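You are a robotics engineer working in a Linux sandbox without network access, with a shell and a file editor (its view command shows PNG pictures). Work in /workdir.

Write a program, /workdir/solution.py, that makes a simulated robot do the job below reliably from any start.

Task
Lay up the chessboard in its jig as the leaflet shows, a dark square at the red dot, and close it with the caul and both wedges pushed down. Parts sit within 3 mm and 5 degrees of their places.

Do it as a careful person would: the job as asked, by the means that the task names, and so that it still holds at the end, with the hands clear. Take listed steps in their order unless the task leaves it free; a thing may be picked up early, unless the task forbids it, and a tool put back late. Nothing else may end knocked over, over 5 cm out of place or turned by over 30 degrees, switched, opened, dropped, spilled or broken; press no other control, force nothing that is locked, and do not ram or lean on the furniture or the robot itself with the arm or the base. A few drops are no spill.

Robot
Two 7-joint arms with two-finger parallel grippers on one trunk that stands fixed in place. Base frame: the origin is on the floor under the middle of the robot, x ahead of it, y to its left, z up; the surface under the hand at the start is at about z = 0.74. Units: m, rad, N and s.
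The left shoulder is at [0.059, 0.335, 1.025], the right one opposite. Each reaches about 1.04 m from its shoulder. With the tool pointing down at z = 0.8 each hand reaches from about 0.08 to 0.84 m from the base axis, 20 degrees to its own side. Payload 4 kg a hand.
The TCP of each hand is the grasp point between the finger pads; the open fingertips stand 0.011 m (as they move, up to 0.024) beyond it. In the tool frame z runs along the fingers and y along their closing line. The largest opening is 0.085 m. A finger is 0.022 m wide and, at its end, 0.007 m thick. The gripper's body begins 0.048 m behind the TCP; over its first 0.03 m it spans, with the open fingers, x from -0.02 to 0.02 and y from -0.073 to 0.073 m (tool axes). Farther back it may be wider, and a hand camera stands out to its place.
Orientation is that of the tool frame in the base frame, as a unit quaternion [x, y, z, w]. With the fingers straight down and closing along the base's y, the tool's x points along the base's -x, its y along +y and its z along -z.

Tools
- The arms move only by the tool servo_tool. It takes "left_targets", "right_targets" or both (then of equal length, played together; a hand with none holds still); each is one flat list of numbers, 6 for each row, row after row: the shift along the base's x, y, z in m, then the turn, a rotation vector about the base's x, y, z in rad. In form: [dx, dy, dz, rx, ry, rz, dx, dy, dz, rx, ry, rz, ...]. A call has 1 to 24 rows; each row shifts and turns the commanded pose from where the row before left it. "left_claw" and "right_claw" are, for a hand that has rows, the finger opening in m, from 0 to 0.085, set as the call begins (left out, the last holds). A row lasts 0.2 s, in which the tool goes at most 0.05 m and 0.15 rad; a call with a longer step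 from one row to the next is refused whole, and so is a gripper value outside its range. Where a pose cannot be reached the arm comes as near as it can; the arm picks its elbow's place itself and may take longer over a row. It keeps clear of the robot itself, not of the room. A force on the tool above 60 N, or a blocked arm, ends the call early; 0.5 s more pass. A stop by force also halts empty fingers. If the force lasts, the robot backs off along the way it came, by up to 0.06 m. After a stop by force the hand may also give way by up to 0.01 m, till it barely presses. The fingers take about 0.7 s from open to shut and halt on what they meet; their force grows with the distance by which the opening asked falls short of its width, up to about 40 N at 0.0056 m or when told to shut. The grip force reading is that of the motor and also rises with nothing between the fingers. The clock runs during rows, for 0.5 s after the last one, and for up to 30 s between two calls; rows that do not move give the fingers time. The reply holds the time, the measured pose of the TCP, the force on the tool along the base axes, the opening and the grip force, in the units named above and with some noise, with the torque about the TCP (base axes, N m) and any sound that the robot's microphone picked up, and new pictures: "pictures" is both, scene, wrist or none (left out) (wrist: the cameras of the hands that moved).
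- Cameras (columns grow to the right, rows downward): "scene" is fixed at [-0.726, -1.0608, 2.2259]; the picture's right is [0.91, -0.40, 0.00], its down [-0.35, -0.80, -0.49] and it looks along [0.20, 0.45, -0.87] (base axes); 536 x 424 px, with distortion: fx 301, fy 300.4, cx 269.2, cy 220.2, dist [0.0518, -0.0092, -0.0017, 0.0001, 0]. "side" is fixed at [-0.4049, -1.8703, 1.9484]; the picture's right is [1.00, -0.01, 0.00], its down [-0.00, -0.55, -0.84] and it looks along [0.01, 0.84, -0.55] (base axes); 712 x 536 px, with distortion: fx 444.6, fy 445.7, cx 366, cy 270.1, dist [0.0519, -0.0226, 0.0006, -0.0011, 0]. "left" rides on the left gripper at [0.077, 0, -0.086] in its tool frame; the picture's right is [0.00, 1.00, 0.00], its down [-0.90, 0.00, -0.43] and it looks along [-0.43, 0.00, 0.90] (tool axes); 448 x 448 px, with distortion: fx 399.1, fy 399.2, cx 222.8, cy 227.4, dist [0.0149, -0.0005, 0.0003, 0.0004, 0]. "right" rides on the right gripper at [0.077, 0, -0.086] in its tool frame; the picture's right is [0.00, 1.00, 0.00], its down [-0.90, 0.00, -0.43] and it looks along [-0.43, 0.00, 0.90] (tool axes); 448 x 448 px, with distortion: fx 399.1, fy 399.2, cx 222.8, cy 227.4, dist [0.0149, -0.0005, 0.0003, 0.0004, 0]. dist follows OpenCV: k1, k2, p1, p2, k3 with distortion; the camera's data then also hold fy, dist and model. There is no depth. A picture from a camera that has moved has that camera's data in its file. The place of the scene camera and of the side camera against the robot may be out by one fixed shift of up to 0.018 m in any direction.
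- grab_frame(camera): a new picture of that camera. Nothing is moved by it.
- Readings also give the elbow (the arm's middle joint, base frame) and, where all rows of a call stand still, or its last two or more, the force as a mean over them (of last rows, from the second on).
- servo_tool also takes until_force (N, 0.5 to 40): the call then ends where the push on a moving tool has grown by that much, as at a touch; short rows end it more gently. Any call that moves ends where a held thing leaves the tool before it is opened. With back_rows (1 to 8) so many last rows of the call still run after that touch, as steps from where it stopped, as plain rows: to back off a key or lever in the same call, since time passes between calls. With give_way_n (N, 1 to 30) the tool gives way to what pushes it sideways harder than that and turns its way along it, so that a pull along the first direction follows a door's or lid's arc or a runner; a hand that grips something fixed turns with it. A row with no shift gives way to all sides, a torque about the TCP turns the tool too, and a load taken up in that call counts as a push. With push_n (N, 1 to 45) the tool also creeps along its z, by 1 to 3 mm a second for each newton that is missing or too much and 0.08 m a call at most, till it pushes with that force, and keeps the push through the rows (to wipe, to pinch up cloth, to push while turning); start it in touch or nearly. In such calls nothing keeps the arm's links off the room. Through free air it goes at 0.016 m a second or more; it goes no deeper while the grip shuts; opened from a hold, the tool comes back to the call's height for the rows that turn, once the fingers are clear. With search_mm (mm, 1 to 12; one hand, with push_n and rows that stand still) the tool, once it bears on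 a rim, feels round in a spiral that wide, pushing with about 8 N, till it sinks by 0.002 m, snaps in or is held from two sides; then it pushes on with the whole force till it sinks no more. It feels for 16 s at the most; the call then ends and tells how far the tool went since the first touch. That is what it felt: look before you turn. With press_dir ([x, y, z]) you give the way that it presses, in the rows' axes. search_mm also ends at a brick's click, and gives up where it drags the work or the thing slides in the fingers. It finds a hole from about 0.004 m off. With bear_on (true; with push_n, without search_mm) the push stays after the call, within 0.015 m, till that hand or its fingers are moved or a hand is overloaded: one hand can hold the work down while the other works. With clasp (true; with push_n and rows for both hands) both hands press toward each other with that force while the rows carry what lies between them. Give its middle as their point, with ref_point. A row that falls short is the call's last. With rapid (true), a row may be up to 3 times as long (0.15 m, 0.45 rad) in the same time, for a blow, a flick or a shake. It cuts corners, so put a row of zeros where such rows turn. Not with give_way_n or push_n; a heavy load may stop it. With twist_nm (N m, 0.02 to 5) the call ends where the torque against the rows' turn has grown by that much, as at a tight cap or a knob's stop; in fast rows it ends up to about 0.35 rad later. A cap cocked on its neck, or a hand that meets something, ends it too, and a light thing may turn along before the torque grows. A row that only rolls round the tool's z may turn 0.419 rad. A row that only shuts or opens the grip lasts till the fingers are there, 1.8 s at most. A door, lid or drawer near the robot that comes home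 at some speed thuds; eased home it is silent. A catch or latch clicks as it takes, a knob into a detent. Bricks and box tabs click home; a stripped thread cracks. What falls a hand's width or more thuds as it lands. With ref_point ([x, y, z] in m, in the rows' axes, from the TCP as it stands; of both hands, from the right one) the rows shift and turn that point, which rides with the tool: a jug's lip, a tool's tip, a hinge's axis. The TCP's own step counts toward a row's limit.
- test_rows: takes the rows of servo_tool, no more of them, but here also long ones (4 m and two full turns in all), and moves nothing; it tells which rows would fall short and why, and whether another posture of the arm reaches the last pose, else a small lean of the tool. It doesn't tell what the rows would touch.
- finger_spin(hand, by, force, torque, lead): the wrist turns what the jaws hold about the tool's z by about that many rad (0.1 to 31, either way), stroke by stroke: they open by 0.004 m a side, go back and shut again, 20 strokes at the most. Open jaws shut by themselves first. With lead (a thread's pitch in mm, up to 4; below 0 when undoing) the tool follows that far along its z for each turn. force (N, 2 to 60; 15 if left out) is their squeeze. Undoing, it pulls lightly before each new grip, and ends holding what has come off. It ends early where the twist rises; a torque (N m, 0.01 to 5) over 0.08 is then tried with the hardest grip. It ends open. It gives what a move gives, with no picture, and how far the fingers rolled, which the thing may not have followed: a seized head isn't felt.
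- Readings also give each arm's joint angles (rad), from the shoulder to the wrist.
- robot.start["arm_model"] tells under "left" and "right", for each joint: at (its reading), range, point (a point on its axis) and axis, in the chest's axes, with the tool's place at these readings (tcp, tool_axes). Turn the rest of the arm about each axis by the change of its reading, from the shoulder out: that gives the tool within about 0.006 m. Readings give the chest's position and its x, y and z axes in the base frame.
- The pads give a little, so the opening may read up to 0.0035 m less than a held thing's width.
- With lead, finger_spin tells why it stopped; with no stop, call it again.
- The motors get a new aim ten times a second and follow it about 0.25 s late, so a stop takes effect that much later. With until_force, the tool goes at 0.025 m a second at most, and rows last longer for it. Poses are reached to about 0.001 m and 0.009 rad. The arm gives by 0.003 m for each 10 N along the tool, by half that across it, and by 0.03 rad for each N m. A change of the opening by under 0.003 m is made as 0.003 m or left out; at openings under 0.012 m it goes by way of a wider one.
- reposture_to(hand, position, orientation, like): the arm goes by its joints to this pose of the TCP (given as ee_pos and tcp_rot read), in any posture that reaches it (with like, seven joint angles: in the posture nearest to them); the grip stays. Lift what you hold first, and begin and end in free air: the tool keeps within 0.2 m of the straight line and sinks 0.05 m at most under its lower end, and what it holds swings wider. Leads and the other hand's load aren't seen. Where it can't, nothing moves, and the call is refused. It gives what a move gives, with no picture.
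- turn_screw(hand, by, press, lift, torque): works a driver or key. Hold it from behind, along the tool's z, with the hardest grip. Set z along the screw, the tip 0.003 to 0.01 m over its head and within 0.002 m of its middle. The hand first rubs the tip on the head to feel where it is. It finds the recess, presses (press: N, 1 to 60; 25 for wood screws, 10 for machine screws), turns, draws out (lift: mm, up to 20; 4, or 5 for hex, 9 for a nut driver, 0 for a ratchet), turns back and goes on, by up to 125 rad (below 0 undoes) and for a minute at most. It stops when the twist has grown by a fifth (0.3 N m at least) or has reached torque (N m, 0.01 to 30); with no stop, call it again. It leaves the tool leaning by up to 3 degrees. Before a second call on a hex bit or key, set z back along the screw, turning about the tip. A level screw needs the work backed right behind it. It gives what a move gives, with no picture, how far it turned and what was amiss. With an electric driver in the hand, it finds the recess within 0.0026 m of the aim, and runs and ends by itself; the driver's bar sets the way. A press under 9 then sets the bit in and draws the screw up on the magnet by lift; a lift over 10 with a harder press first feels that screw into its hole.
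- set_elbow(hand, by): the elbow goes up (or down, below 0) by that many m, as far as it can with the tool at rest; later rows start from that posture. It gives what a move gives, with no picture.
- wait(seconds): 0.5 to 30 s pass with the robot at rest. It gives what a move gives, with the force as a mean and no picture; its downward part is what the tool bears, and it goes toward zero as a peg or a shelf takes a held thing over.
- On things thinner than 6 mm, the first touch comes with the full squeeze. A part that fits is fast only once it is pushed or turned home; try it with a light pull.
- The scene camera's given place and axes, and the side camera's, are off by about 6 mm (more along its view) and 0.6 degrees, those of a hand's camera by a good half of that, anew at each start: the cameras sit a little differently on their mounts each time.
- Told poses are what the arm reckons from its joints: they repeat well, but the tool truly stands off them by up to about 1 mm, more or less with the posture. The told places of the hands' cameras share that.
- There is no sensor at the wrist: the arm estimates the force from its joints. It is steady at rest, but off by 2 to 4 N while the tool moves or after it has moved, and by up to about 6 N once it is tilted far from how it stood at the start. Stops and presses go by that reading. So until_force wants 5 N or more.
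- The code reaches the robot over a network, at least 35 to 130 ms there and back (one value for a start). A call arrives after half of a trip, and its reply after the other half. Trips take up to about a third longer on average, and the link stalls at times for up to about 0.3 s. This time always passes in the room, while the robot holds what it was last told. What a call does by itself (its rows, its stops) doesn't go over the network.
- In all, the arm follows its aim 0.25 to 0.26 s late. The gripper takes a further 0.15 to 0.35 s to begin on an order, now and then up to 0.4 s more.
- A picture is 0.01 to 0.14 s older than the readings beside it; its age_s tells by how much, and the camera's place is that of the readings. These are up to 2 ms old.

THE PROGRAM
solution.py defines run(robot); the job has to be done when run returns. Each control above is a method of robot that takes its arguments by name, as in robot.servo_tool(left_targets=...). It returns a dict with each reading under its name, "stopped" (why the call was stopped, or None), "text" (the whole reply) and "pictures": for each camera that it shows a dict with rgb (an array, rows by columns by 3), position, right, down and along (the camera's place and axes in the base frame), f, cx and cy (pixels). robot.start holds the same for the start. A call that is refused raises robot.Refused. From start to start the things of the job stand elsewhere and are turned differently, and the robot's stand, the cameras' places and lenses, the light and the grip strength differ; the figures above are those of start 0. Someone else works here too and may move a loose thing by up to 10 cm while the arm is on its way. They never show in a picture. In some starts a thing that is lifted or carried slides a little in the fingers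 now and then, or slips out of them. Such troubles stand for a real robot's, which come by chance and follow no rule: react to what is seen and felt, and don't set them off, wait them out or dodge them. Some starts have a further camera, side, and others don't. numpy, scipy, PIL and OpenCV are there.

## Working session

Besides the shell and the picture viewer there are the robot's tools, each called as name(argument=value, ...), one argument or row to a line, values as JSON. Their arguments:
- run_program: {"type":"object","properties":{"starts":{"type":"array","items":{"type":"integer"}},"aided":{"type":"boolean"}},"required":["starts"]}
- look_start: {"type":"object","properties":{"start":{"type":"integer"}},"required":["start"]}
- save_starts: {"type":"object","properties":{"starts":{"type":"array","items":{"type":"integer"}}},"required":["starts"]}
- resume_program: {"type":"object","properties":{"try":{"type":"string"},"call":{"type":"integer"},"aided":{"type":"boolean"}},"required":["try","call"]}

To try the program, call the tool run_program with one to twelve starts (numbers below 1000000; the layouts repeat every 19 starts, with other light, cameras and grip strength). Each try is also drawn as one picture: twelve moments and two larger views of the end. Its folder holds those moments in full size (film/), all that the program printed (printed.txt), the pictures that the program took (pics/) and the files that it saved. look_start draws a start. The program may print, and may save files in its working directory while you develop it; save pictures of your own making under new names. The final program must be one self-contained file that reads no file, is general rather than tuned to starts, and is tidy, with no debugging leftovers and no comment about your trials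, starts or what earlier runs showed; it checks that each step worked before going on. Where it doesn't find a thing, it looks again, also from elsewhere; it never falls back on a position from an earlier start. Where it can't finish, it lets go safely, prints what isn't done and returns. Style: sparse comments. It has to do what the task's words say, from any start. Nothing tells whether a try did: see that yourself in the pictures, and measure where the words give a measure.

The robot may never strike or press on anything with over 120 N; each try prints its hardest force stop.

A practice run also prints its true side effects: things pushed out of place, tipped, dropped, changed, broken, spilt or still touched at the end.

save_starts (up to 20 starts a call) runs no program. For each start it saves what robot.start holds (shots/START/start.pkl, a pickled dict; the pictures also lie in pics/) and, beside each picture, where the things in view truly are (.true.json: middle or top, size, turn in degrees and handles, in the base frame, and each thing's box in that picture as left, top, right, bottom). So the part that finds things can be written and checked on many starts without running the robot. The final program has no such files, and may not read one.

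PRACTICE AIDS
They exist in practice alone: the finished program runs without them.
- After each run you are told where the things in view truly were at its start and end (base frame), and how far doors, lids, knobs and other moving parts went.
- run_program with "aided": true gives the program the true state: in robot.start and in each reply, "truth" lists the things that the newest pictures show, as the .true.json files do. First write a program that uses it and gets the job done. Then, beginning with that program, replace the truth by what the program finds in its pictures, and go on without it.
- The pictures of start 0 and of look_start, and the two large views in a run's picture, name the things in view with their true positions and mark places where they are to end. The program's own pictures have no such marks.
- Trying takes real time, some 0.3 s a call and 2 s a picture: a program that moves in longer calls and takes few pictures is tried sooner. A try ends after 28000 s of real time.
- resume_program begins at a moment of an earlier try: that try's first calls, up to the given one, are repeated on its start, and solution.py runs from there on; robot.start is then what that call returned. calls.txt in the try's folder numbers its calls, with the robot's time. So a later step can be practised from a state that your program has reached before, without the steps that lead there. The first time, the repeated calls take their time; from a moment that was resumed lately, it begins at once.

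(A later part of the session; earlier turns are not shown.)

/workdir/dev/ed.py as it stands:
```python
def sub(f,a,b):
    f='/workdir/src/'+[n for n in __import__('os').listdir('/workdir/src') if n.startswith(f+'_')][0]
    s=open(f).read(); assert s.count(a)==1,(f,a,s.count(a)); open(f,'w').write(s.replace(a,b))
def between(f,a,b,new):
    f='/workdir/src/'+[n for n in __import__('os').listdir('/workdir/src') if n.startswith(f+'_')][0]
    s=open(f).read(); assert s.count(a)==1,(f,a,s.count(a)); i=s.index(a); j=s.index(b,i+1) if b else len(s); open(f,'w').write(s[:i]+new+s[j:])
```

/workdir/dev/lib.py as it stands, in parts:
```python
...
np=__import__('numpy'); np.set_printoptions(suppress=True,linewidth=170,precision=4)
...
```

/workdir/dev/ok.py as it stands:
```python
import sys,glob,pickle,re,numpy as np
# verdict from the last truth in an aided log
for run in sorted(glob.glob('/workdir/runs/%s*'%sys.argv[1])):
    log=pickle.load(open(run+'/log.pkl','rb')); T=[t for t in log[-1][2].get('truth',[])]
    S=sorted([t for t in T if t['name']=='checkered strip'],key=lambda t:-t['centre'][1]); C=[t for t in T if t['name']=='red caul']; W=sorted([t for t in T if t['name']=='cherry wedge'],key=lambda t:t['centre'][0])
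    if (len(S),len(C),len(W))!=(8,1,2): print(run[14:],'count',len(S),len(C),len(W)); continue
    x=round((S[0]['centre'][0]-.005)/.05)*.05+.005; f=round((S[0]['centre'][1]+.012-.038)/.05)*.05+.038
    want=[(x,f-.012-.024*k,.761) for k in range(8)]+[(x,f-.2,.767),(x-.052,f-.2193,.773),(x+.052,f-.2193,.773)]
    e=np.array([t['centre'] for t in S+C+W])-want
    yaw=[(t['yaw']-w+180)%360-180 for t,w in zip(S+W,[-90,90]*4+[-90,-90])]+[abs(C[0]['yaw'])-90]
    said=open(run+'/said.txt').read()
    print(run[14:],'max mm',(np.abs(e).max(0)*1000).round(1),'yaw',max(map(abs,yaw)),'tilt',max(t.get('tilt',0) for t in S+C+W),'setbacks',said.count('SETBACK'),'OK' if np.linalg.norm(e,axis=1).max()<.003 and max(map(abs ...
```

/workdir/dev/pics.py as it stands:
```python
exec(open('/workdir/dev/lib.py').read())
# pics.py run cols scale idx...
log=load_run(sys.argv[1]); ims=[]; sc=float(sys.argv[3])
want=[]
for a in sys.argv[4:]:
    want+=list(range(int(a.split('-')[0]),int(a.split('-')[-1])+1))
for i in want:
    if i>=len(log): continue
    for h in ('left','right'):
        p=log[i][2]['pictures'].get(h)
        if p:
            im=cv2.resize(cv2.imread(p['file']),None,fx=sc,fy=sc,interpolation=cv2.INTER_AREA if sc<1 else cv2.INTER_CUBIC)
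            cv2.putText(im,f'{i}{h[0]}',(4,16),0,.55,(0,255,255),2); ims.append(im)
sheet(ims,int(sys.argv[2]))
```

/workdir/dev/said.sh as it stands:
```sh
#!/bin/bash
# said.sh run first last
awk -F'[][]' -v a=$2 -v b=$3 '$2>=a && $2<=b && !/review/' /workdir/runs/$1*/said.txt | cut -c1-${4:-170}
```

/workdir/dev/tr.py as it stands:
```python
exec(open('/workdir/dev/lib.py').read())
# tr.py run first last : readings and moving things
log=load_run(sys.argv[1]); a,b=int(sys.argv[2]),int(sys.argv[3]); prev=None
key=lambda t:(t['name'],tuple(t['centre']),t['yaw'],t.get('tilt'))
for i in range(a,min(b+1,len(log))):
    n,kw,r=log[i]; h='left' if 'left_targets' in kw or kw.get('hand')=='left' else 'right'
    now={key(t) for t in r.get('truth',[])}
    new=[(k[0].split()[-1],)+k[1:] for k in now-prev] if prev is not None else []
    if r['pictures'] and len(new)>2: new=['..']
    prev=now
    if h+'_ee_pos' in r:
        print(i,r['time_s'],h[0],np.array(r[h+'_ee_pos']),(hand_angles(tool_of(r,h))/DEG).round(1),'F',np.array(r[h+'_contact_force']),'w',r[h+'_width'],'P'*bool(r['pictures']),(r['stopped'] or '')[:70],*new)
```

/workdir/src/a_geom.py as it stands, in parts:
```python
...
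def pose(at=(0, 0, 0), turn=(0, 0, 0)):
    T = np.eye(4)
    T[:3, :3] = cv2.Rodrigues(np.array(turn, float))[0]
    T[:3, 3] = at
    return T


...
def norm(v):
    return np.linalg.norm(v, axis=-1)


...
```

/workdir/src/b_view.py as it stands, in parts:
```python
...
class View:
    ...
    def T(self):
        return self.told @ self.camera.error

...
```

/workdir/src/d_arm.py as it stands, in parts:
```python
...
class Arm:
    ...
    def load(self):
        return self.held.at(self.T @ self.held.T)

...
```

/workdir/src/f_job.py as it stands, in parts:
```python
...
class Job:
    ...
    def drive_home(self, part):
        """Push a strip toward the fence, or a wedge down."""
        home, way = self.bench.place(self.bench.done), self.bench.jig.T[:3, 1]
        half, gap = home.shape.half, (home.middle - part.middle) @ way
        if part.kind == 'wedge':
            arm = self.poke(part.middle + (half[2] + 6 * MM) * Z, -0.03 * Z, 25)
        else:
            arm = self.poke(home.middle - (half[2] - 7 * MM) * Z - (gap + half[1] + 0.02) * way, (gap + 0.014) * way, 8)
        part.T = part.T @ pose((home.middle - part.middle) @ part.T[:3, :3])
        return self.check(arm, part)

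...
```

run_program(
  starts=[15,16,17,18,4,6,10,37],
  aided=true,
)

```text
start 15: the program ran to its end; ended at 1030 s after 440 calls; force stops 0; side effects: none; picture: runs/020_start15/film.png
truly, at the start (base frame, m): checkered strip middle [0.648, 0.243, 0.749], turned -103.0 degrees; checkered strip middle [0.662, 0.305, 0.749], turned 91.0 degrees; checkered strip middle [0.497, 0.2, 0.749], turned 11.0 degrees; checkered strip middle [0.606, 0.489, 0.749], turned 82.0 degrees; checkered strip middle [0.696, -0.256, 0.749], turned -91.0 degrees; checkered strip middle [0.481, -0.179, 0.749], turned -153.0 degrees; checkered strip middle [0.708, -0.421, 0.749], turned 5.0 degrees; checkered strip middle [0.495, -0.48, 0.749], turned -30.0 degrees; red caul middle [0.719, 0.398, 0.755], turned 106.0 degrees; cherry wedge middle [0.533, -0.315, 0.761], turned 135.0 degrees; cherry wedge middle [0.618, -0.351, 0.761], turned 61.0 degrees
truly, at the end (base frame, m): checkered strip middle [0.655, 0.102, 0.761], turned 90.0 degrees; checkered strip middle [0.655, 0.078, 0.761], turned 90.0 degrees; checkered strip middle [0.655, 0.126, 0.761], turned -90.0 degrees; checkered strip middle [0.655, 0.03, 0.761], turned -90.0 degrees; checkered strip middle [0.656, 0.054, 0.761], turned 90.0 degrees; checkered strip middle [0.656, -0.018, 0.761], turned -90.0 degrees; checkered strip middle [0.656, -0.042, 0.761], turned 90.0 degrees; checkered strip middle [0.656, 0.006, 0.761], turned 90.0 degrees; red caul middle [0.654, -0.062, 0.767], turned -90.0 degrees; cherry wedge middle [0.603, -0.081, 0.773], turned -90.0 degrees; cherry wedge middle [0.708, -0.08, 0.773], turned -90.0 degrees; pointed oak bar middle [0.595, 0.599, 0.749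], turned 1.0 degrees; pointed oak bar middle [0.595, 0.646, 0.749], turned 5.0 degrees; pointed oak bar middle [0.71, 0.599, 0.749], turned 3.0 degrees
[59] SETBACK stopped in row 4 (left hand): the held thing left the tool; the commanded pos
[67] SETBACK the strip has moved
[79] SETBACK stopped in row 10 (left hand): the held thing left the tool; the commanded po
[318] SETBACK DROPPED wedge
[334] SETBACK DROPPED wedge
[375] STAGING wedge [ 0.7848 -0.1692  0.7466] 1 False [ 0.5316 -0.1759  0.8103]
[392] STAGING wedge [ 0.5406 -0.1796  0.7473] 0 False [ 0.63   -0.1629  0.8178]
cpu 122 s, calls 441

start 16: the program ran to its end; ended at 893 s after 398 calls; force stops 0; side effects: none; picture: runs/020_start16/film.png
truly, at the start (base frame, m): checkered strip middle [0.493, 0.156, 0.749], turned -89.0 degrees; checkered strip middle [0.546, 0.208, 0.749], turned -91.0 degrees; checkered strip middle [0.664, 0.258, 0.749], turned 94.0 degrees; checkered strip middle [0.57, 0.33, 0.749], turned -88.0 degrees; checkered strip middle [0.545, -0.228, 0.749], turned 92.0 degrees; checkered strip middle [0.595, -0.275, 0.749], turned 90.0 degrees; checkered strip middle [0.646, -0.337, 0.749], turned -93.0 degrees; checkered strip middle [0.619, -0.406, 0.749], turned 84.0 degrees; red caul middle [0.613, 0.375, 0.755], turned 91.0 degrees; cherry wedge middle [0.482, -0.468, 0.761], turned -143.0 degrees; cherry wedge middle [0.75, -0.486, 0.761], turned -74.0 degrees
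truly, at the end (base frame, m): checkered strip middle [0.604, -0.044, 0.761], turned 90.0 degrees; checkered strip middle [0.604, -0.068, 0.761], turned -90.0 degrees; checkered strip middle [0.604, -0.092, 0.761], turned 90.0 degrees; checkered strip middle [0.605, -0.02, 0.761], turned -90.0 degrees; checkered strip middle [0.605, 0.052, 0.761], turned 90.0 degrees; checkered strip middle [0.605, 0.028, 0.761], turned -90.0 degrees; checkered strip middle [0.605, 0.004, 0.761], turned 90.0 degrees; checkered strip middle [0.605, 0.076, 0.761], turned -90.0 degrees; red caul middle [0.604, -0.112, 0.767], turned 90.0 degrees; cherry wedge middle [0.657, -0.131, 0.773], turned -90.0 degrees; cherry wedge middle [0.552, -0.131, 0.773], turned -90.0 degrees; pointed oak bar middle [0.545, 0.549, 0.749], turned 1.0 degrees; pointed oak bar middle [0.545, 0.596, 0.749], turned 5.0 degrees; pointed oak bar middle [0.545, 0.643, 0.749], turned -2.0 degrees; pointed oak bar middle [0.66, 0.549, 0.749], turned 3.0 degrees; pointed oak bar middle [0.66, 0.596, 0.749], turned -5.0 degrees
[229] SETBACK DROPPED strip
[273] SETBACK DROPPED wedge
[291] SETBACK DROPPED wedge
[300] STAGING wedge [ 0.6089 -0.2002  0.7466] 0 False [ 0.51   -0.2229  0.8248]
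[340] SETBACK the wedge is not in its place
cpu 98 s, calls 399

start 17: the program ran to its end; ended at 902 s after 413 calls; force stops 0; side effects: none; picture: runs/020_start17/film.png
truly, at the start (base frame, m): checkered strip middle [0.456, 0.163, 0.749], turned -60.0 degrees; checkered strip middle [0.435, -0.131, 0.749], turned -165.0 degrees; checkered strip middle [0.662, 0.263, 0.749], turned -99.0 degrees; checkered strip middle [0.519, 0.346, 0.749], turned -101.0 degrees; checkered strip middle [0.583, -0.203, 0.749], turned 91.0 degrees; checkered strip middle [0.6, -0.268, 0.749], turned 87.0 degrees; checkered strip middle [0.495, -0.473, 0.749], turned 100.0 degrees; checkered strip middle [0.579, -0.377, 0.749], turned -84.0 degrees; red caul middle [0.615, 0.453, 0.755], turned -121.0 degrees; cherry wedge middle [0.65, -0.321, 0.761], turned 125.0 degrees; cherry wedge middle [0.736, -0.467, 0.761], turned -38.0 degrees
truly, at the end (base frame, m): checkered strip middle [0.605, -0.068, 0.761], turned -90.0 degrees; checkered strip middle [0.605, -0.02, 0.761], turned -90.0 degrees; checkered strip middle [0.605, -0.044, 0.761], turned 90.0 degrees; checkered strip middle [0.605, 0.028, 0.761], turned -90.0 degrees; checkered strip middle [0.605, -0.092, 0.761], turned 90.0 degrees; checkered strip middle [0.605, 0.052, 0.761], turned 90.0 degrees; checkered strip middle [0.605, 0.076, 0.761], turned -90.0 degrees; checkered strip middle [0.605, 0.004, 0.761], turned 90.0 degrees; red caul middle [0.605, -0.112, 0.767], turned -90.0 degrees; cherry wedge middle [0.657, -0.131, 0.773], turned -90.0 degrees; cherry wedge middle [0.553, -0.131, 0.773], turned -90.0 degrees; pointed oak bar middle [0.545, 0.549, 0.749], turned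 1.0 degrees; pointed oak bar middle [0.545, 0.596, 0.749], turned 5.0 degrees; pointed oak bar middle [0.545, 0.643, 0.749], turned -2.0 degrees; pointed oak bar middle [0.66, 0.549, 0.749], turned 3.0 degrees; pointed oak bar middle [0.66, 0.596, 0.749], turned -5.0 degrees
[113] SETBACK DROPPED strip
[176] SETBACK the strip has moved
[195] SETBACK DROPPED strip
[293] SETBACK DROPPED caul
[301] STAGING caul [0.6205 0.1707 0.7631] 0 False [0.45  0.    0.825]
[365] SETBACK DROPPED wedge
cpu 80 s, calls 414

start 18: the program ran to its end; ended at 1126 s after 475 calls; force stops 0; side effects: none; picture: runs/020_start18/film.png
truly, at the start (base frame, m): checkered strip middle [0.495, 0.24, 0.749], turned -73.0 degrees; checkered strip middle [0.776, 0.255, 0.749], turned -89.0 degrees; checkered strip middle [0.5, 0.436, 0.749], turned -84.0 degrees; checkered strip middle [0.582, 0.315, 0.749], turned -93.0 degrees; checkered strip middle [0.336, -0.359, 0.749], turned 27.0 degrees; checkered strip middle [0.455, -0.152, 0.749], turned 61.0 degrees; checkered strip middle [0.598, -0.25, 0.749], turned -98.0 degrees; checkered strip middle [0.571, -0.324, 0.749], turned 77.0 degrees; red caul middle [0.667, 0.506, 0.755], turned -101.0 degrees; cherry wedge middle [0.568, -0.412, 0.761], turned 95.0 degrees; cherry wedge middle [0.756, -0.342, 0.761], turned 59.0 degrees; leaflet middle [0.868, -0.028, 0.873], turned -100.0 degrees
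truly, at the end (base frame, m): checkered strip middle [0.605, 0.054, 0.761], turned 90.0 degrees; checkered strip middle [0.605, -0.042, 0.761], turned 90.0 degrees; checkered strip middle [0.605, 0.102, 0.761], turned 90.0 degrees; checkered strip middle [0.605, 0.078, 0.761], turned -90.0 degrees; checkered strip middle [0.605, -0.018, 0.761], turned -90.0 degrees; checkered strip middle [0.605, 0.006, 0.761], turned 90.0 degrees; checkered strip middle [0.606, 0.03, 0.761], turned 90.0 degrees; checkered strip middle [0.605, 0.126, 0.761], turned -90.0 degrees; red caul middle [0.604, -0.062, 0.767], turned -90.0 degrees; cherry wedge middle [0.552, -0.081, 0.773], turned -90.0 degrees; cherry wedge middle [0.657, -0.081, 0.773], turned -90.0 degrees; pointed oak bar middle [0.545, 0.599, 0.749], turned 1.0 degrees; pointed oak bar middle [0.545, 0.646, 0.749], turned 5.0 degrees; pointed oak bar middle [0.66, 0.599, 0.749], turned 3.0 degrees; pointed oak bar middle [0.545, 0.693, 0.749], turned -2.0 degrees; pointed oak bar middle [0.66, 0.646, 0.749], turned -5.0 degrees
[142] SETBACK DROPPED strip
[163] SETBACK DROPPED strip
[254] STAGING strip [0.7757 0.2559 0.749 ] 0 True [0.5054 0.21   0.8087]
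[334] SETBACK DROPPED wedge
[371] STAGING wedge [ 0.623  -0.3307  0.755 ] 0 False [ 0.4982 -0.18    0.8182]
[401] SETBACK DROPPED wedge
[409] STAGING wedge [ 0.5159 -0.1858  0.755 ] 1 False [ 0.42   -0.1968  0.8061]
[426] STAGING wedge [ 0.4187 -0.1769  0.7499] 0 False [0.51   0.2571 0.8178]
cpu 132 s, calls 476

start 4: the program ran to its end; ended at 1044 s after 454 calls; force stops 0; side effects: none; picture: runs/020_start4/film.png
truly, at the start (base frame, m): checkered strip middle [0.496, -0.085, 0.749], turned -164.0 degrees; checkered strip middle [0.649, 0.12, 0.749], turned -71.0 degrees; checkered strip middle [0.576, 0.196, 0.749], turned 93.0 degrees; checkered strip middle [0.754, 0.416, 0.749], turned 79.0 degrees; checkered strip middle [0.64, -0.276, 0.749], turned -91.0 degrees; checkered strip middle [0.64, -0.335, 0.749], turned 90.0 degrees; checkered strip middle [0.659, -0.383, 0.749], turned -91.0 degrees; checkered strip middle [0.802, -0.524, 0.749], turned -148.0 degrees; red caul middle [0.492, 0.296, 0.755], turned 96.0 degrees; cherry wedge middle [0.512, -0.392, 0.761], turned 115.0 degrees; cherry wedge middle [0.628, -0.477, 0.761], turned 139.0 degrees
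truly, at the end (base frame, m): checkered strip middle [0.655, -0.094, 0.761], turned -90.0 degrees; checkered strip middle [0.655, 0.002, 0.761], turned 90.0 degrees; checkered strip middle [0.655, -0.07, 0.761], turned -90.0 degrees; checkered strip middle [0.655, -0.142, 0.761], turned 90.0 degrees; checkered strip middle [0.655, -0.046, 0.761], turned 90.0 degrees; checkered strip middle [0.655, 0.026, 0.761], turned -90.0 degrees; checkered strip middle [0.655, -0.022, 0.761], turned -90.0 degrees; checkered strip middle [0.656, -0.118, 0.761], turned -90.0 degrees; red caul middle [0.655, -0.162, 0.767], turned -90.0 degrees; cherry wedge middle [0.707, -0.181, 0.773], turned -90.0 degrees; cherry wedge middle [0.603, -0.181, 0.773], turned -90.0 degrees; pointed oak bar middle [0.595, 0.499, 0.749], turned 1.0 degrees; pointed oak bar middle [0.595, 0.546, 0.749], turned 5.0 degrees; pointed oak bar middle [0.595, 0.593, 0.749], turned -2.0 degrees; pointed oak bar middle [0.595, 0.64, 0.749], turned 5.0 degrees; pointed oak bar middle [0.71, 0.499, 0.749], turned 3.0 degrees
[147] SETBACK DROPPED strip
[156] STAGING strip [ 0.5847 -0.0894  0.7713] 0 False [0.45  0.    0.825]
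[225] SETBACK DROPPED strip
[247] SETBACK stopped in row 5 (right hand): the held thing left the tool; the commanded p
[322] SETBACK DROPPED caul
[368] SETBACK DROPPED wedge
[406] STAGING wedge [ 0.6703 -0.268   0.755 ] 0 False [ 0.57   -0.2818  0.8182]
cpu 105 s, calls 455

start 6: the program ran to its end; ended at 969 s after 419 calls; force stops 0; side effects: none; picture: runs/020_start6/film.png
truly, at the start (base frame, m): checkered strip middle [0.694, 0.158, 0.749], turned -85.0 degrees; checkered strip middle [0.605, 0.217, 0.749], turned -88.0 degrees; checkered strip middle [0.642, 0.273, 0.749], turned 85.0 degrees; checkered strip middle [0.776, 0.351, 0.749], turned -96.0 degrees; checkered strip middle [0.487, -0.218, 0.749], turned -169.0 degrees; checkered strip middle [0.764, -0.262, 0.749], turned -79.0 degrees; checkered strip middle [0.598, -0.329, 0.749], turned -13.0 degrees; checkered strip middle [0.879, -0.384, 0.749], turned -111.0 degrees; red caul middle [0.732, 0.444, 0.755], turned 73.0 degrees; cherry wedge middle [0.39, -0.441, 0.761], turned 117.0 degrees; cherry wedge middle [0.678, -0.352, 0.761], turned -164.0 degrees; leaflet middle [0.924, 0.058, 0.873], turned -95.0 degrees
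truly, at the end (base frame, m): checkered strip middle [0.655, 0.076, 0.761], turned -90.0 degrees; checkered strip middle [0.655, 0.052, 0.761], turned 90.0 degrees; checkered strip middle [0.655, -0.02, 0.761], turned -90.0 degrees; checkered strip middle [0.655, -0.068, 0.761], turned -90.0 degrees; checkered strip middle [0.656, 0.004, 0.761], turned 90.0 degrees; checkered strip middle [0.655, -0.044, 0.761], turned 90.0 degrees; checkered strip middle [0.655, 0.028, 0.761], turned -90.0 degrees; checkered strip middle [0.655, -0.092, 0.761], turned 90.0 degrees; red caul middle [0.654, -0.112, 0.767], turned -90.0 degrees; cherry wedge middle [0.603, -0.131, 0.773], turned -90.0 degrees; cherry wedge middle [0.707, -0.131, 0.773], turned -90.0 degrees; pointed oak bar middle [0.595, 0.549, 0.749], turned 1.0 degrees; pointed oak bar middle [0.595, 0.596, 0.749], turned 5.0 degrees; pointed oak bar middle [0.595, 0.643, 0.749], turned -2.0 degrees; pointed oak bar middle [0.71, 0.549, 0.749], turned 3.0 degrees; pointed oak bar middle [0.595, 0.69, 0.749], turned 5.0 degrees
[174] SETBACK stopped in row 6 (right hand): the held thing left the tool; the commanded p
[220] SETBACK stopped in row 4 (left hand): the held thing left the tool; the commanded po
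[254] STAGING strip [ 0.8791 -0.383   0.749 ] 0 True [ 0.561  -0.24    0.8074]
[309] SETBACK stopped in row 7 (left hand): the held thing left the tool; the commanded po
[325] SETBACK DROPPED caul
cpu 85 s, calls 420

start 10: the program ran to its end; ended at 942 s after 406 calls; force stops 0; side effects: none; picture: runs/020_start10/film.png
truly, at the start (base frame, m): checkered strip middle [0.559, 0.103, 0.749], turned -81.0 degrees; checkered strip middle [0.616, 0.166, 0.749], turned -93.0 degrees; checkered strip middle [0.59, 0.217, 0.749], turned 89.0 degrees; checkered strip middle [0.651, 0.322, 0.749], turned -109.0 degrees; checkered strip middle [0.609, -0.274, 0.749], turned 86.0 degrees; checkered strip middle [0.582, -0.33, 0.749], turned 95.0 degrees; checkered strip middle [0.582, -0.393, 0.749], turned -93.0 degrees; checkered strip middle [0.601, -0.438, 0.749], turned -90.0 degrees; red caul middle [0.478, 0.399, 0.755], turned 85.0 degrees; cherry wedge middle [0.563, -0.536, 0.761], turned 164.0 degrees; cherry wedge middle [0.673, -0.485, 0.761], turned -152.0 degrees
truly, at the end (base frame, m): checkered strip middle [0.604, -0.046, 0.761], turned 90.0 degrees; checkered strip middle [0.605, -0.07, 0.761], turned -90.0 degrees; checkered strip middle [0.604, -0.022, 0.761], turned -90.0 degrees; checkered strip middle [0.605, -0.094, 0.761], turned 90.0 degrees; checkered strip middle [0.605, 0.002, 0.761], turned 90.0 degrees; checkered strip middle [0.606, 0.026, 0.761], turned -90.0 degrees; checkered strip middle [0.605, -0.142, 0.761], turned 90.0 degrees; checkered strip middle [0.605, -0.118, 0.761], turned -90.0 degrees; red caul middle [0.604, -0.162, 0.767], turned -90.0 degrees; cherry wedge middle [0.657,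 -0.181, 0.773], turned -90.0 degrees; cherry wedge middle [0.553, -0.182, 0.773], turned -90.0 degrees; pointed oak bar middle [0.545, 0.499, 0.749], turned 1.0 degrees; pointed oak bar middle [0.545, 0.546, 0.749], turned 5.0 degrees; pointed oak bar middle [0.545, 0.593, 0.749], turned -2.0 degrees; pointed oak bar middle [0.66, 0.499, 0.749], turned 3.0 degrees; pointed oak bar middle [0.545, 0.64, 0.749], turned 5.0 degrees
[61] SETBACK DROPPED strip
[179] SETBACK the strip has moved
[232] SETBACK DROPPED strip
[313] SETBACK DROPPED wedge
[337] SETBACK DROPPED wedge
[345] STAGING wedge [ 0.5897 -0.271   0.7466] 1 False [ 0.48   -0.2966  0.8063]
[362] STAGING wedge [ 0.4797 -0.3002  0.7466] 0 False [ 0.57   -0.2829  0.8178]
cpu 102 s, calls 407

start 37: the program ran to its end; ended at 1007 s after 442 calls; force stops 0; side effects: none; picture: runs/020_start37/film.png
truly, at the start (base frame, m): checkered strip middle [0.495, 0.24, 0.749], turned -73.0 degrees; checkered strip middle [0.776, 0.255, 0.749], turned -89.0 degrees; checkered strip middle [0.5, 0.436, 0.749], turned -84.0 degrees; checkered strip middle [0.582, 0.315, 0.749], turned -93.0 degrees; checkered strip middle [0.336, -0.359, 0.749], turned 27.0 degrees; checkered strip middle [0.455, -0.152, 0.749], turned 61.0 degrees; checkered strip middle [0.598, -0.25, 0.749], turned -98.0 degrees; checkered strip middle [0.571, -0.324, 0.749], turned 77.0 degrees; red caul middle [0.667, 0.506, 0.755], turned -101.0 degrees; cherry wedge middle [0.568, -0.412, 0.761], turned 95.0 degrees; cherry wedge middle [0.756, -0.342, 0.761], turned 59.0 degrees; leaflet middle [0.868, -0.028, 0.873], turned -100.0 degrees
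truly, at the end (base frame, m): checkered strip middle [0.605, 0.078, 0.761], turned -90.0 degrees; checkered strip middle [0.605, -0.042, 0.761], turned 90.0 degrees; checkered strip middle [0.606, 0.03, 0.761], turned -90.0 degrees; checkered strip middle [0.605, 0.102, 0.761], turned 90.0 degrees; checkered strip middle [0.604, -0.018, 0.761], turned -90.0 degrees; checkered strip middle [0.606, 0.006, 0.761], turned 90.0 degrees; checkered strip middle [0.606, 0.054, 0.761], turned 90.0 degrees; checkered strip middle [0.605, 0.126, 0.761], turned -90.0 degrees; red caul middle [0.604, -0.062, 0.767], turned -90.0 degrees; cherry wedge middle [0.657, -0.081, 0.773], turned -90.0 degrees; cherry wedge middle [0.553, -0.081, 0.773], turned -90.0 degrees; pointed oak bar middle [0.545, 0.599, 0.749], turned 1.0 degrees; pointed oak bar middle [0.545, 0.646, 0.749], turned 5.0 degrees; pointed oak bar middle [0.66, 0.599, 0.749], turned 3.0 degrees; pointed oak bar middle [0.545, 0.693, 0.749], turned -2.0 degrees; pointed oak bar middle [0.66, 0.646, 0.749], turned -5.0 degrees
[37] SETBACK DROPPED strip
[78] SETBACK the strip has moved
[129] SETBACK DROPPED strip
[296] SETBACK DROPPED caul
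[346] SETBACK DROPPED wedge
[369] SETBACK DROPPED wedge
[377] STAGING wedge [ 0.6012 -0.1529  0.755 ] 1 False [ 0.5532 -0.24    0.8061]
[392] STAGING wedge [ 0.5689 -0.2387  0.7502] 0 False [ 0.48   -0.3171  0.8178]
cpu 109 s, calls 443
```

```bash
cd /workdir; python dev/ok.py 020; python - <<'EOF'
import pickle,glob
for run in ['019_start9','020_start15','020_start18','020_start4']:
    log=pickle.load(open('runs/'+run+'/log.pkl','rb'))
    for t in log[-1][2].get('truth',[]):
        if t.get('tilt'): print(run,t)
EOF
python - <<'EOF'
import cv2,glob,numpy as np
ims=[]
for run in ['019_start9','020_start15','020_start18','020_start4']:
    f=sorted(glob.glob('/workdir/runs/'+run+'/pics/*_left.png')+glob.glob('/workdir/runs/'+run+'/pics/*_right.png'))[-1]
    im=cv2.imread(f); cv2.putText(im,run,(4,16),0,.55,(0,255,255),2); ims.append(im)
cv2.imwrite('/workdir/view/a.png',np.vstack([np.hstack(ims[:2]),np.hstack(ims[2:])]))
EOF
```

```text
020_start10 max mm [1.  0.7 0. ] yaw 0.0 tilt 0 setbacks 5 OK
020_start15 max mm [1.  1.3 0. ] yaw 180.0 tilt 180 setbacks 5 BAD
020_start16 max mm [1.  0.3 0. ] yaw 0.0 tilt 0 setbacks 4 OK
020_start17 max mm [0.  0.3 0. ] yaw 0.0 tilt 0 setbacks 5 OK
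020_start18 max mm [1.  0.3 0. ] yaw 180.0 tilt 180 setbacks 4 BAD
020_start37 max mm [1.  0.3 0. ] yaw 0.0 tilt 0 setbacks 6 OK
020_start4 max mm [1.  0.3 0. ] yaw 180.0 tilt 180 setbacks 5 BAD
020_start6 max mm [1.  0.3 0. ] yaw 0.0 tilt 0 setbacks 4 OK
019_start9 {'name': 'checkered strip', 'centre': [0.655, -0.118, 0.761], 'size': [0.024, 0.192, 0.018], 'yaw': 90.0, 'tilt': 180, 'foot_top_z': [0.752, 0.77]}
020_start15 {'name': 'checkered strip', 'centre': [0.655, 0.078, 0.761], 'size': [0.024, 0.192, 0.018], 'yaw': 90.0, 'tilt': 180, 'foot_top_z': [0.752, 0.77]}
020_start18 {'name': 'checkered strip', 'centre': [0.606, 0.03, 0.761], 'size': [0.024, 0.192, 0.018], 'yaw': 90.0, 'tilt': 180, 'foot_top_z': [0.752, 0.77]}
020_start4 {'name': 'checkered strip', 'centre': [0.655, -0.094, 0.761], 'size': [0.024, 0.192, 0.018], 'yaw': -90.0, 'tilt': 180, 'foot_top_z': [0.752, 0.77]}
```

View /workdir/view/a.png

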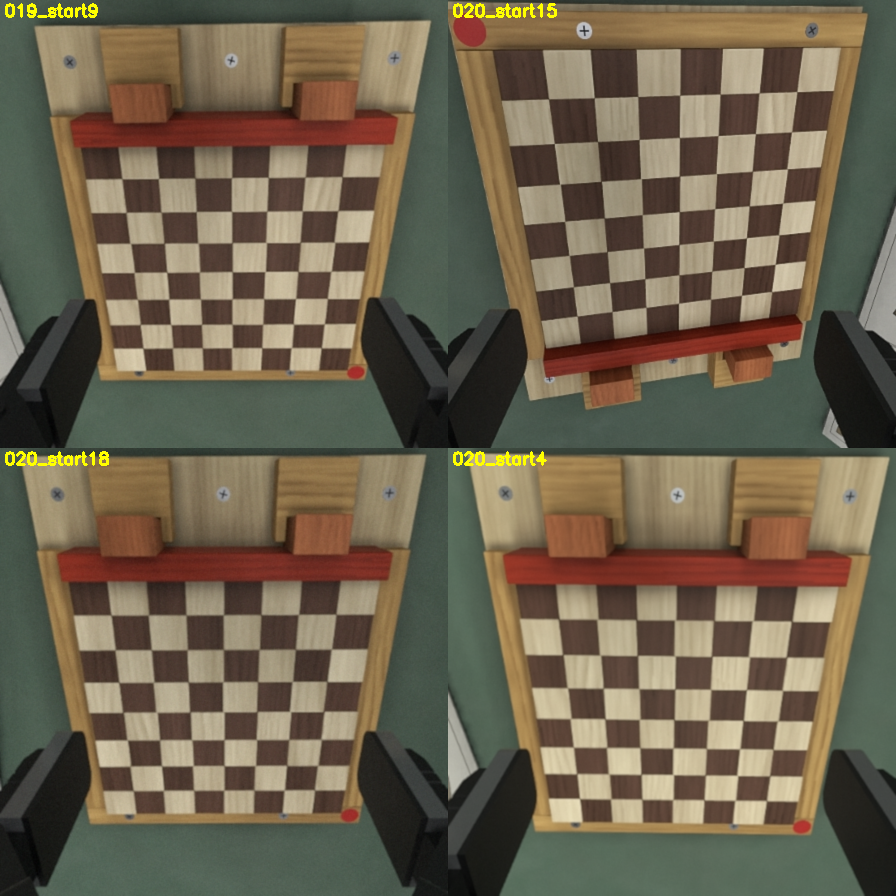

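```bash
cd /workdir; python - <<'EOF'
s=open('dev/ok.py').read()
s=s.replace("(t['yaw']-w+180)%360-180","(t['yaw']+180*(t.get('tilt',0)>170 and 'strip' in t['name'])-w+180)%360-180")
open('dev/ok.py','w').write(s)
EOF
python dev/ok.py 020 | cut -c1-90; cat > dev/slips.py <<'EOF'
exec(open('/workdir/dev/lib.py').read())
key=lambda t:(t['name'],tuple(t['centre']),t['yaw'],t.get('tilt'))
for run in sorted(glob.glob('/workdir/runs/0*')):
    if not os.path.exists(run+'/said.txt') or int(run[14:17])<int(sys.argv[1]): continue
    log=pickle.load(open(run+'/log.pkl','rb'))
    for i,(n,kw,r) in enumerate(log):
        if 'left the tool' in (r.get('stopped') or '') and 'truth' in r:
            h='left' if 'left_targets' in kw else 'right'
            j=next(k for k in range(i,len(log)) if log[k][2]['pictures'])
            old={key(t) for k in range(max(i-8,0),i) for t in log[k][2].get('truth',[])}
            new=[key(t) for t in log[j][2]['truth'] if key(t) not in old and t['name'] in ('checkered strip','red caul','cherry wedge')]
            p=np.array(r[h+'_ee_pos']); new=sorted(new,key=lambda k:norm(np.array(k[1])-p))[:1]
            print(run[14:],i,r['stopped'][11:18],'of',len(kw[h+'_targets'])//6,p.round(3),'w',r[h+'_width'],new)
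EOF
python dev/slips.py 14; dev/said.sh 020_start16 325 356
```

```text
020_start10 max mm [1.  0.7 0. ] yaw 0.0 tilt 0 setbacks 5 OK
020_start15 max mm [1.  1.3 0. ] yaw 0.0 tilt 180 setbacks 5 OK
020_start16 max mm [1.  0.3 0. ] yaw 0.0 tilt 0 setbacks 4 OK
020_start17 max mm [0.  0.3 0. ] yaw 0.0 tilt 0 setbacks 5 OK
020_start18 max mm [1.  0.3 0. ] yaw 0.0 tilt 180 setbacks 4 OK
020_start37 max mm [1.  0.3 0. ] yaw 0.0 tilt 0 setbacks 6 OK
020_start4 max mm [1.  0.3 0. ] yaw 0.0 tilt 180 setbacks 5 OK
020_start6 max mm [1.  0.3 0. ] yaw 0.0 tilt 0 setbacks 4 OK
015_start2 253 row 3 ( of 3 [ 0.607 -0.11   0.817] w 0.0 [('checkered strip', (0.592, -0.107, 0.767), 93.0, 4)]
015_start2 295 row 5 ( of 24 [0.489 0.371 0.841] w 0.0 [('red caul', (0.461, 0.401, 0.755), 104.0, 0)]
015_start4 331 row 15  of 24 [ 0.618 -0.363  0.849] w 0.0 [('cherry wedge', (0.645, -0.366, 0.747), 4.0, 81)]
015_start6 56 row 4 ( of 24 [0.607 0.207 0.83 ] w 0.0 []
015_start6 317 row 11  of 24 [ 0.478 -0.349  0.848] w 0.0 [('cherry wedge', (0.398, -0.376, 0.75), 115.0, 90)]
015_start6 332 row 6 ( of 15 [ 0.685 -0.289  0.848] w 0.0 [('cherry wedge', (0.681, -0.333, 0.761), -159.0, 0)]
019_start13 94 row 7 ( of 8 [0.619 0.011 0.829] w 0.0 [('checkered strip', (0.609, -0.012, 0.768), -112.0, 4)]
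019_start7 273 row 5 ( of 12 [0.64  0.039 0.824] w 0.0 [('checkered strip', (0.668, 0.099, 0.749), 104.0, 0)]
019_start9 135 row 8 ( of 16 [ 0.552 -0.278  0.827] w 0.0 [('checkered strip', (0.502, -0.357, 0.749), 72.0, 0)]
019_start9 326 row 6 ( of 12 [0.586 0.051 0.827] w 0.0 [('checkered strip', (0.576, 0.131, 0.749), 89.0, 180)]
020_start15 59 row 4 ( of 24 [0.646 0.237 0.825] w 0.0 [('checkered strip', (0.647, 0.242, 0.749), -103.0, 0)]
020_start15 79 row 10  of 10 [0.689 0.086 0.831] w 0.0 [('checkered strip', (0.656, 0.12, 0.761), -90.0, 0)]
020_start17 109 row 5 ( of 14 [0.651 0.229 0.825] w 0.0 [('checkered strip', (0.657, 0.249, 0.749), -108.0, 0)]
020_start17 191 row 4 ( of 13 [0.598 0.237 0.824] w 0.0 [('checkered strip', (0.601, 0.267, 0.749), -106.0, 0)]
020_start4 247 row 5 ( of 14 [ 0.774 -0.437  0.824] w 0.0 [('checkered strip', (0.801, -0.525, 0.749), -147.0, 0)]
020_start6 174 row 6 ( of 24 [ 0.737 -0.238  0.824] w 0.0 [('checkered strip', (0.759, -0.254, 0.749), -72.0, 0)]
020_start6 220 row 4 ( of 16 [0.751 0.296 0.824] w 0.0 [('checkered strip', (0.776, 0.365, 0.749), -100.0, 0)]
020_start6 309 row 7 ( of 24 [0.673 0.41  0.84 ] w 0.0 [('red caul', (0.72, 0.405, 0.755), 52.0, 0)]
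[328] against [ 1.   0.3 -0.1] [ 5.2 -0.4 -2.6]
[331] down [-0.4  0.1 -3.4] [-0.2 -0.3  0.9]
[334] lies [ 1.  -1.1  0.6  4.4]
[337] poked True [ 1.   0.2 -7.1] [ 0.1 -0.7  1.3]
[340] lies [1.  0.2 0.  4.6]
[340] SETBACK the wedge is not in its place
[346] reposture left [-0.6  0.1 -0.2  1.7 -0.2  1.   0.5] [-0.6  0.1 -0.2  1.7 -0.2  1.   0.5]
[348] reposture right [-0.6  0.1 -0.2  1.7 -0.2  1.   0.5] [-0.6  0.1 -0.2  1.7 -0.2  1.   0.5]
```

```bash
cd /workdir; python - <<'EOF'
import pickle,glob
for run in ['020_start15','020_start18','019_start9']:
    log=pickle.load(open('runs/'+run+'/log.pkl','rb')); prev=None
    for i,(n,kw,r) in enumerate(log):
        f=[(t['centre'],t['yaw'],t['tilt']) for t in r.get('truth',[]) if t.get('tilt',0)>60 and 'strip' in t['name']]
        if f and not prev: print(run,i,f)
        prev=prev or f
EOF
dev/said.sh 020_start15 50 100; python dev/tr.py 020_start15 76 84 | cut -c1-220; python dev/tr.py 020_start16 331 341 | cut -c1-200; python dev/pics.py 020_start16 3 0.9 324-340
```

```text
020_start15 79 [([0.701, 0.195, 0.749], -90.0, 179)]
020_start18 139 [([0.631, -0.005, 0.767], 83.0, 176)]
019_start9 271 [([0.596, -0.006, 0.782], -81.0, 90)]
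[50] lies [ 0.7  0.3 -0.   0.2]
[51] confirmed strip [ 0.2 -0.6 -0. ] by left [167.   0.   0.]
[53] stays 1.0 0.96 [-0.  -0.2 -0. ]
[59] SETBACK stopped in row 4 (left hand): the held thing left the tool; the commanded pose is now the measured one
[64] stock 1 [('s', [696, -255, 749]), ('s', [708, -420, 749]), ('s', [662, 306, 749]), ('s', [481, -178, 749]), ('s', [496, -479, 749]), ('s', [605, 490, 749]), ('c', [7
[65] confirmed strip [ 0.2 -0.4 -0. ] by left [-179.    0.    0.]
[67] stays 0.0 0.08 [0. 0. 0.]
[67] SETBACK the strip has moved
[73] stock 1 [('s', [696, -255, 749]), ('s', [708, -420, 749]), ('s', [481, -178, 749]), ('s', [496, -479, 749]), ('s', [605, 490, 749]), ('c', [719, 399, 755]), ('w', [6
[74] confirmed strip [-0.2 -0.1 -0. ] by left [-179.    0.   -0.]
[76] stays 1.0 0.97 [ 0.1 -0.1 -0. ]
[79] SETBACK stopped in row 10 (left hand): the held thing left the tool; the commanded pose is now the measured one
[85] reposture left [-0.6  0.1 -0.2  1.7 -0.2  1.   0.5] [-0.6  0.1 -0.2  1.7 -0.2  1.   0.5]
[87] reposture right [-0.6  0.1 -0.2  1.7 -0.2  1.   0.5] [-0.6  0.1 -0.2  1.7 -0.2  1.   0.5]
[97] stock 1 [('s', [696, -255, 749]), ('s', [708, -420, 749]), ('s', [647, 249, 749]), ('s', [481, -178, 749]), ('s', [496, -479, 749]), ('s', [605, 490, 749]), ('s', [7
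[98] confirmed strip [ 0.1 -0.6 -0. ] by left [171.  -0.   0.]
[100] stays 1.0 0.97 [-0.1  0.  -0. ]
76 198.7 l [0.7369 0.3014 0.7935] [-179.1    0.1   -0. ] F [-0.6  1.5  1.5] w 0.0381 P 
77 200.6 l [0.7371 0.3011 0.7689] [-179.1    0.     0. ] F [-0.1  0.9  0.2] w 0.0381  
78 202.6 l [0.7371 0.3012 0.7688] [-179.1    0.1   -0. ] F [-1.1  1.   0.3] w 0.024   ('strip', (0.738, 0.301, 0.749), 91.0, 0)
79 204.8 l [0.6893 0.0865 0.831 ] [-179.9   -0.    -0.1] F [-1.   1.4  0.2] w 0.0 P stopped in row 10 (left hand): the held thing left the tool; the comma ..
80 205.9 r [ 0.479  -0.4583  1.0895] [-179.8  -22.1   -0.1] F [1.  1.  1.5] w 0.0851   ('strip', (0.701, 0.195, 0.749), -90.0, 180)
81 206.9 r [ 0.479  -0.4582  1.0895] [-179.8  -22.1   -0.1] F [1.2 0.9 1.3] w 0.0851  
82 208.0 r [ 0.479  -0.4583  1.0895] [-179.8  -22.1   -0.1] F [1.1 0.8 1.6] w 0.0851  
83 208.9 l [0.6894 0.0864 0.8399] [180.   -0.    0.1] F [ 0.3 -0.1  0.2] w 0.0  
84 212.6 l [0.5797 0.4592 1.0903] [180.   -0.    0.1] F [0.4 0.4 0.1] w 0.0   ('bar', (0.595, 0.646, 0.749), 5.0, 0) ('bar', (0.71, 0.599, 0.749), 3.0, 0) ('bar', (0.71, 0.646, 0.749), -5.0, 0) ('bar', (0.595, 0.599, 0.7
331 708.4 r [ 0.6559 -0.1348  0.8051] [90.  -0.2 -0.4] F [-0.2 -0.3  0.9] w 0.03  stopped in row 6 (right hand): the force on the tool changed by as muc
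332 710.3 r [ 0.6559 -0.1348  0.8051] [90.  -0.2 -0.4] F [-0.4 -0.3  0.6] w 0.034  
333 711.8 r [ 0.6563 -0.1347  0.8349] [90.  -0.2 -0.4] F [ 1.1 -2.  -2.8] w 0.034  
334 713.6 r [ 0.656  -0.1347  0.8794] [90.  -0.1 -0.4] F [ 1.1 -0.2 -0.9] w 0.0848 P 
335 722.6 r [ 0.658  -0.1332  0.8549] [-180.    -0.1    0.1] F [ 0.3 -0.1  0.8] w 0.0  
336 724.6 r [ 0.6577 -0.1339  0.8245] [179.9  -0.2   0.1] F [ 0.  -1.3 -0.6] w 0.0  
337 728.1 r [ 0.6585 -0.1328  0.8179] [-180.    -0.1    0.1] F [ 0.1 -0.7  1.3] w 0.0  stopped in row 14 (right hand): the force on the tool changed by as mu ('wedge', (0.657, -0.131, 0.773), -90.0, 0
338 729.8 r [ 0.6573 -0.1328  0.8255] [-180.    -0.2    0.1] F [ 0.6 -0.9 -3.3] w 0.0  
339 731.4 r [ 0.6573 -0.1335  0.8552] [-180.    -0.2    0.1] F [-0.2 -0.9 -1.3] w 0.0  
340 732.7 r [ 0.6574 -0.1335  0.9004] [179.9   0.   -0.1] F [ 0.8 -1.4 -2.4] w 0.0852 P 
341 737.4 r [ 0.6574 -0.1334  0.9001] [180.   -0.   -0.1] F [ 0.9 -1.5 -2.3] w 0.0852  
```

View /workdir/view/a.png

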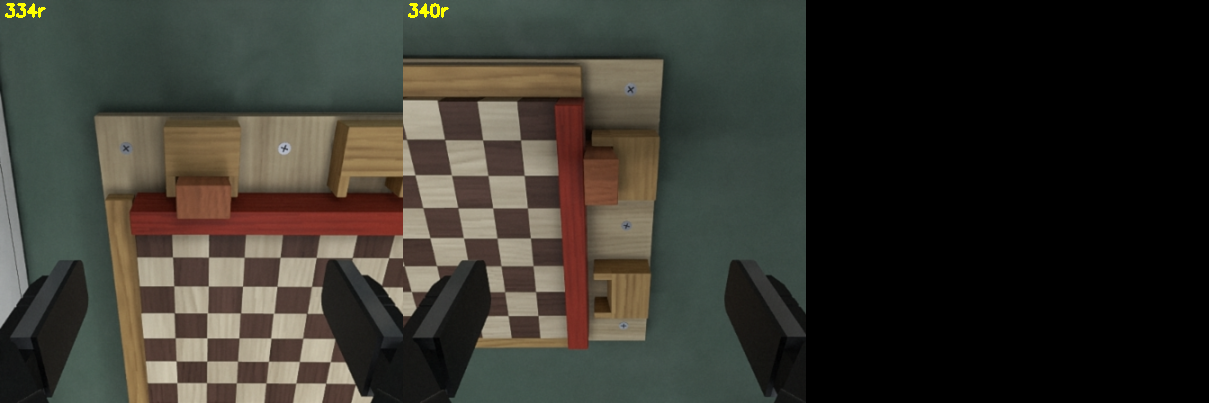

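```bash
cd /workdir; cat > /tmp/e.py <<'EOF'
exec(open('/workdir/dev/ed.py').read())
sub('f',"""        part.T = part.T @ pose((home.middle - part.middle) @ part.T[:3, :3])
""","""        part.T = home.T
""")
EOF
python /tmp/e.py; cat > dev/margins.py <<'EOF'
import sys,glob,re,numpy as np
np.set_printoptions(suppress=True,linewidth=170,precision=2)
runs=[r for r in sorted(glob.glob('/workdir/runs/0*')) if int(r[14:17])>=int(sys.argv[1])]
R={k:[] for k in ('review','stays','in hand','calibrated','jig')}
num=lambda s:[float(x) for x in re.findall(r'-?\d+\.?\d*(?:e-?\d+)?',s)]
for r in runs:
    try: L=open(r+'/said.txt').read().splitlines()
    except OSError: continue
    k=0
    for l in L:
        i,t=l.split('] ',1)
        for key in R:
            if t.startswith(key): R[key].append((r[14:],i[1:],num(t),k%11)); k+=key=='review'
rv=R['review']; A=np.array([x[2] for x in rv]); idx=np.array([x[3] for x in rv])
for name,m in (('strips',idx<8),('caul',idx==8),('wedges',idx>8)): print(name,'max err',np.abs(A[m,:4]).max(0),'min met',A[m,4].min(),'min fit',A[m,5].min(),'min sum',A[m,4:6].sum(1).min())
s=sorted((round(min(x[2][:2]),2),x[0],x[1]) for x in R['stays'] if x[2][0]>.3 or x[2][1]>.3); print('stays',s[:5])
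s=sorted((x[2][0],x[0],x[1]) for x in R['in hand']); print('in hand',s[:6])
s=sorted((x[2][0],x[0],x[1]) for x in R['calibrated']); print('cal',s[:4])
s=sorted((x[2][-1],x[0],x[1]) for x in R['jig']); print('jig',s[:4])
EOF
python dev/margins.py 19; grep -h "NOT IN" runs/019*/said.txt runs/020*/said.txt | wc -l; grep -h "found" runs/019*/said.txt runs/020*/said.txt | sort | uniq -c
```

```text
strips max err [1.1 0.5 0.  0.2] min met 0.95 min fit 0.87 min sum 1.85
caul max err [1.  0.6 0.  0.2] min met 0.95 min fit 0.82 min sum 1.77
wedges max err [1.1 1.5 0.  0.5] min met 0.58 min fit 0.54 min sum 1.4
stays [(0.34, '020_start17', '176'), (0.71, '020_start16', '303'), (0.76, '019_start9', '581'), (0.77, '020_start18', '342'), (0.77, '020_start37', '360')]
in hand [(0.55, '020_start10', '303'), (0.58, '020_start15', '350'), (0.63, '020_start17', '386'), (0.68, '020_start18', '349'), (0.69, '020_start37', '335'), (0.72, '019_start12', '423')]
cal [(0.94, '019_start14', '15'), (0.94, '020_start18', '15'), (0.95, '020_start37', '16'), (0.96, '019_start11', '23')]
jig [(0.57, '020_start15', '105'), (0.77, '019_start11', '319'), (0.79, '019_start7', '245'), (0.8, '020_start4', '384')]
0
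      9 [21] found 11 dark end 0
      1 [22] found 11 dark end 0
      4 [23] found 11 dark end 0
```

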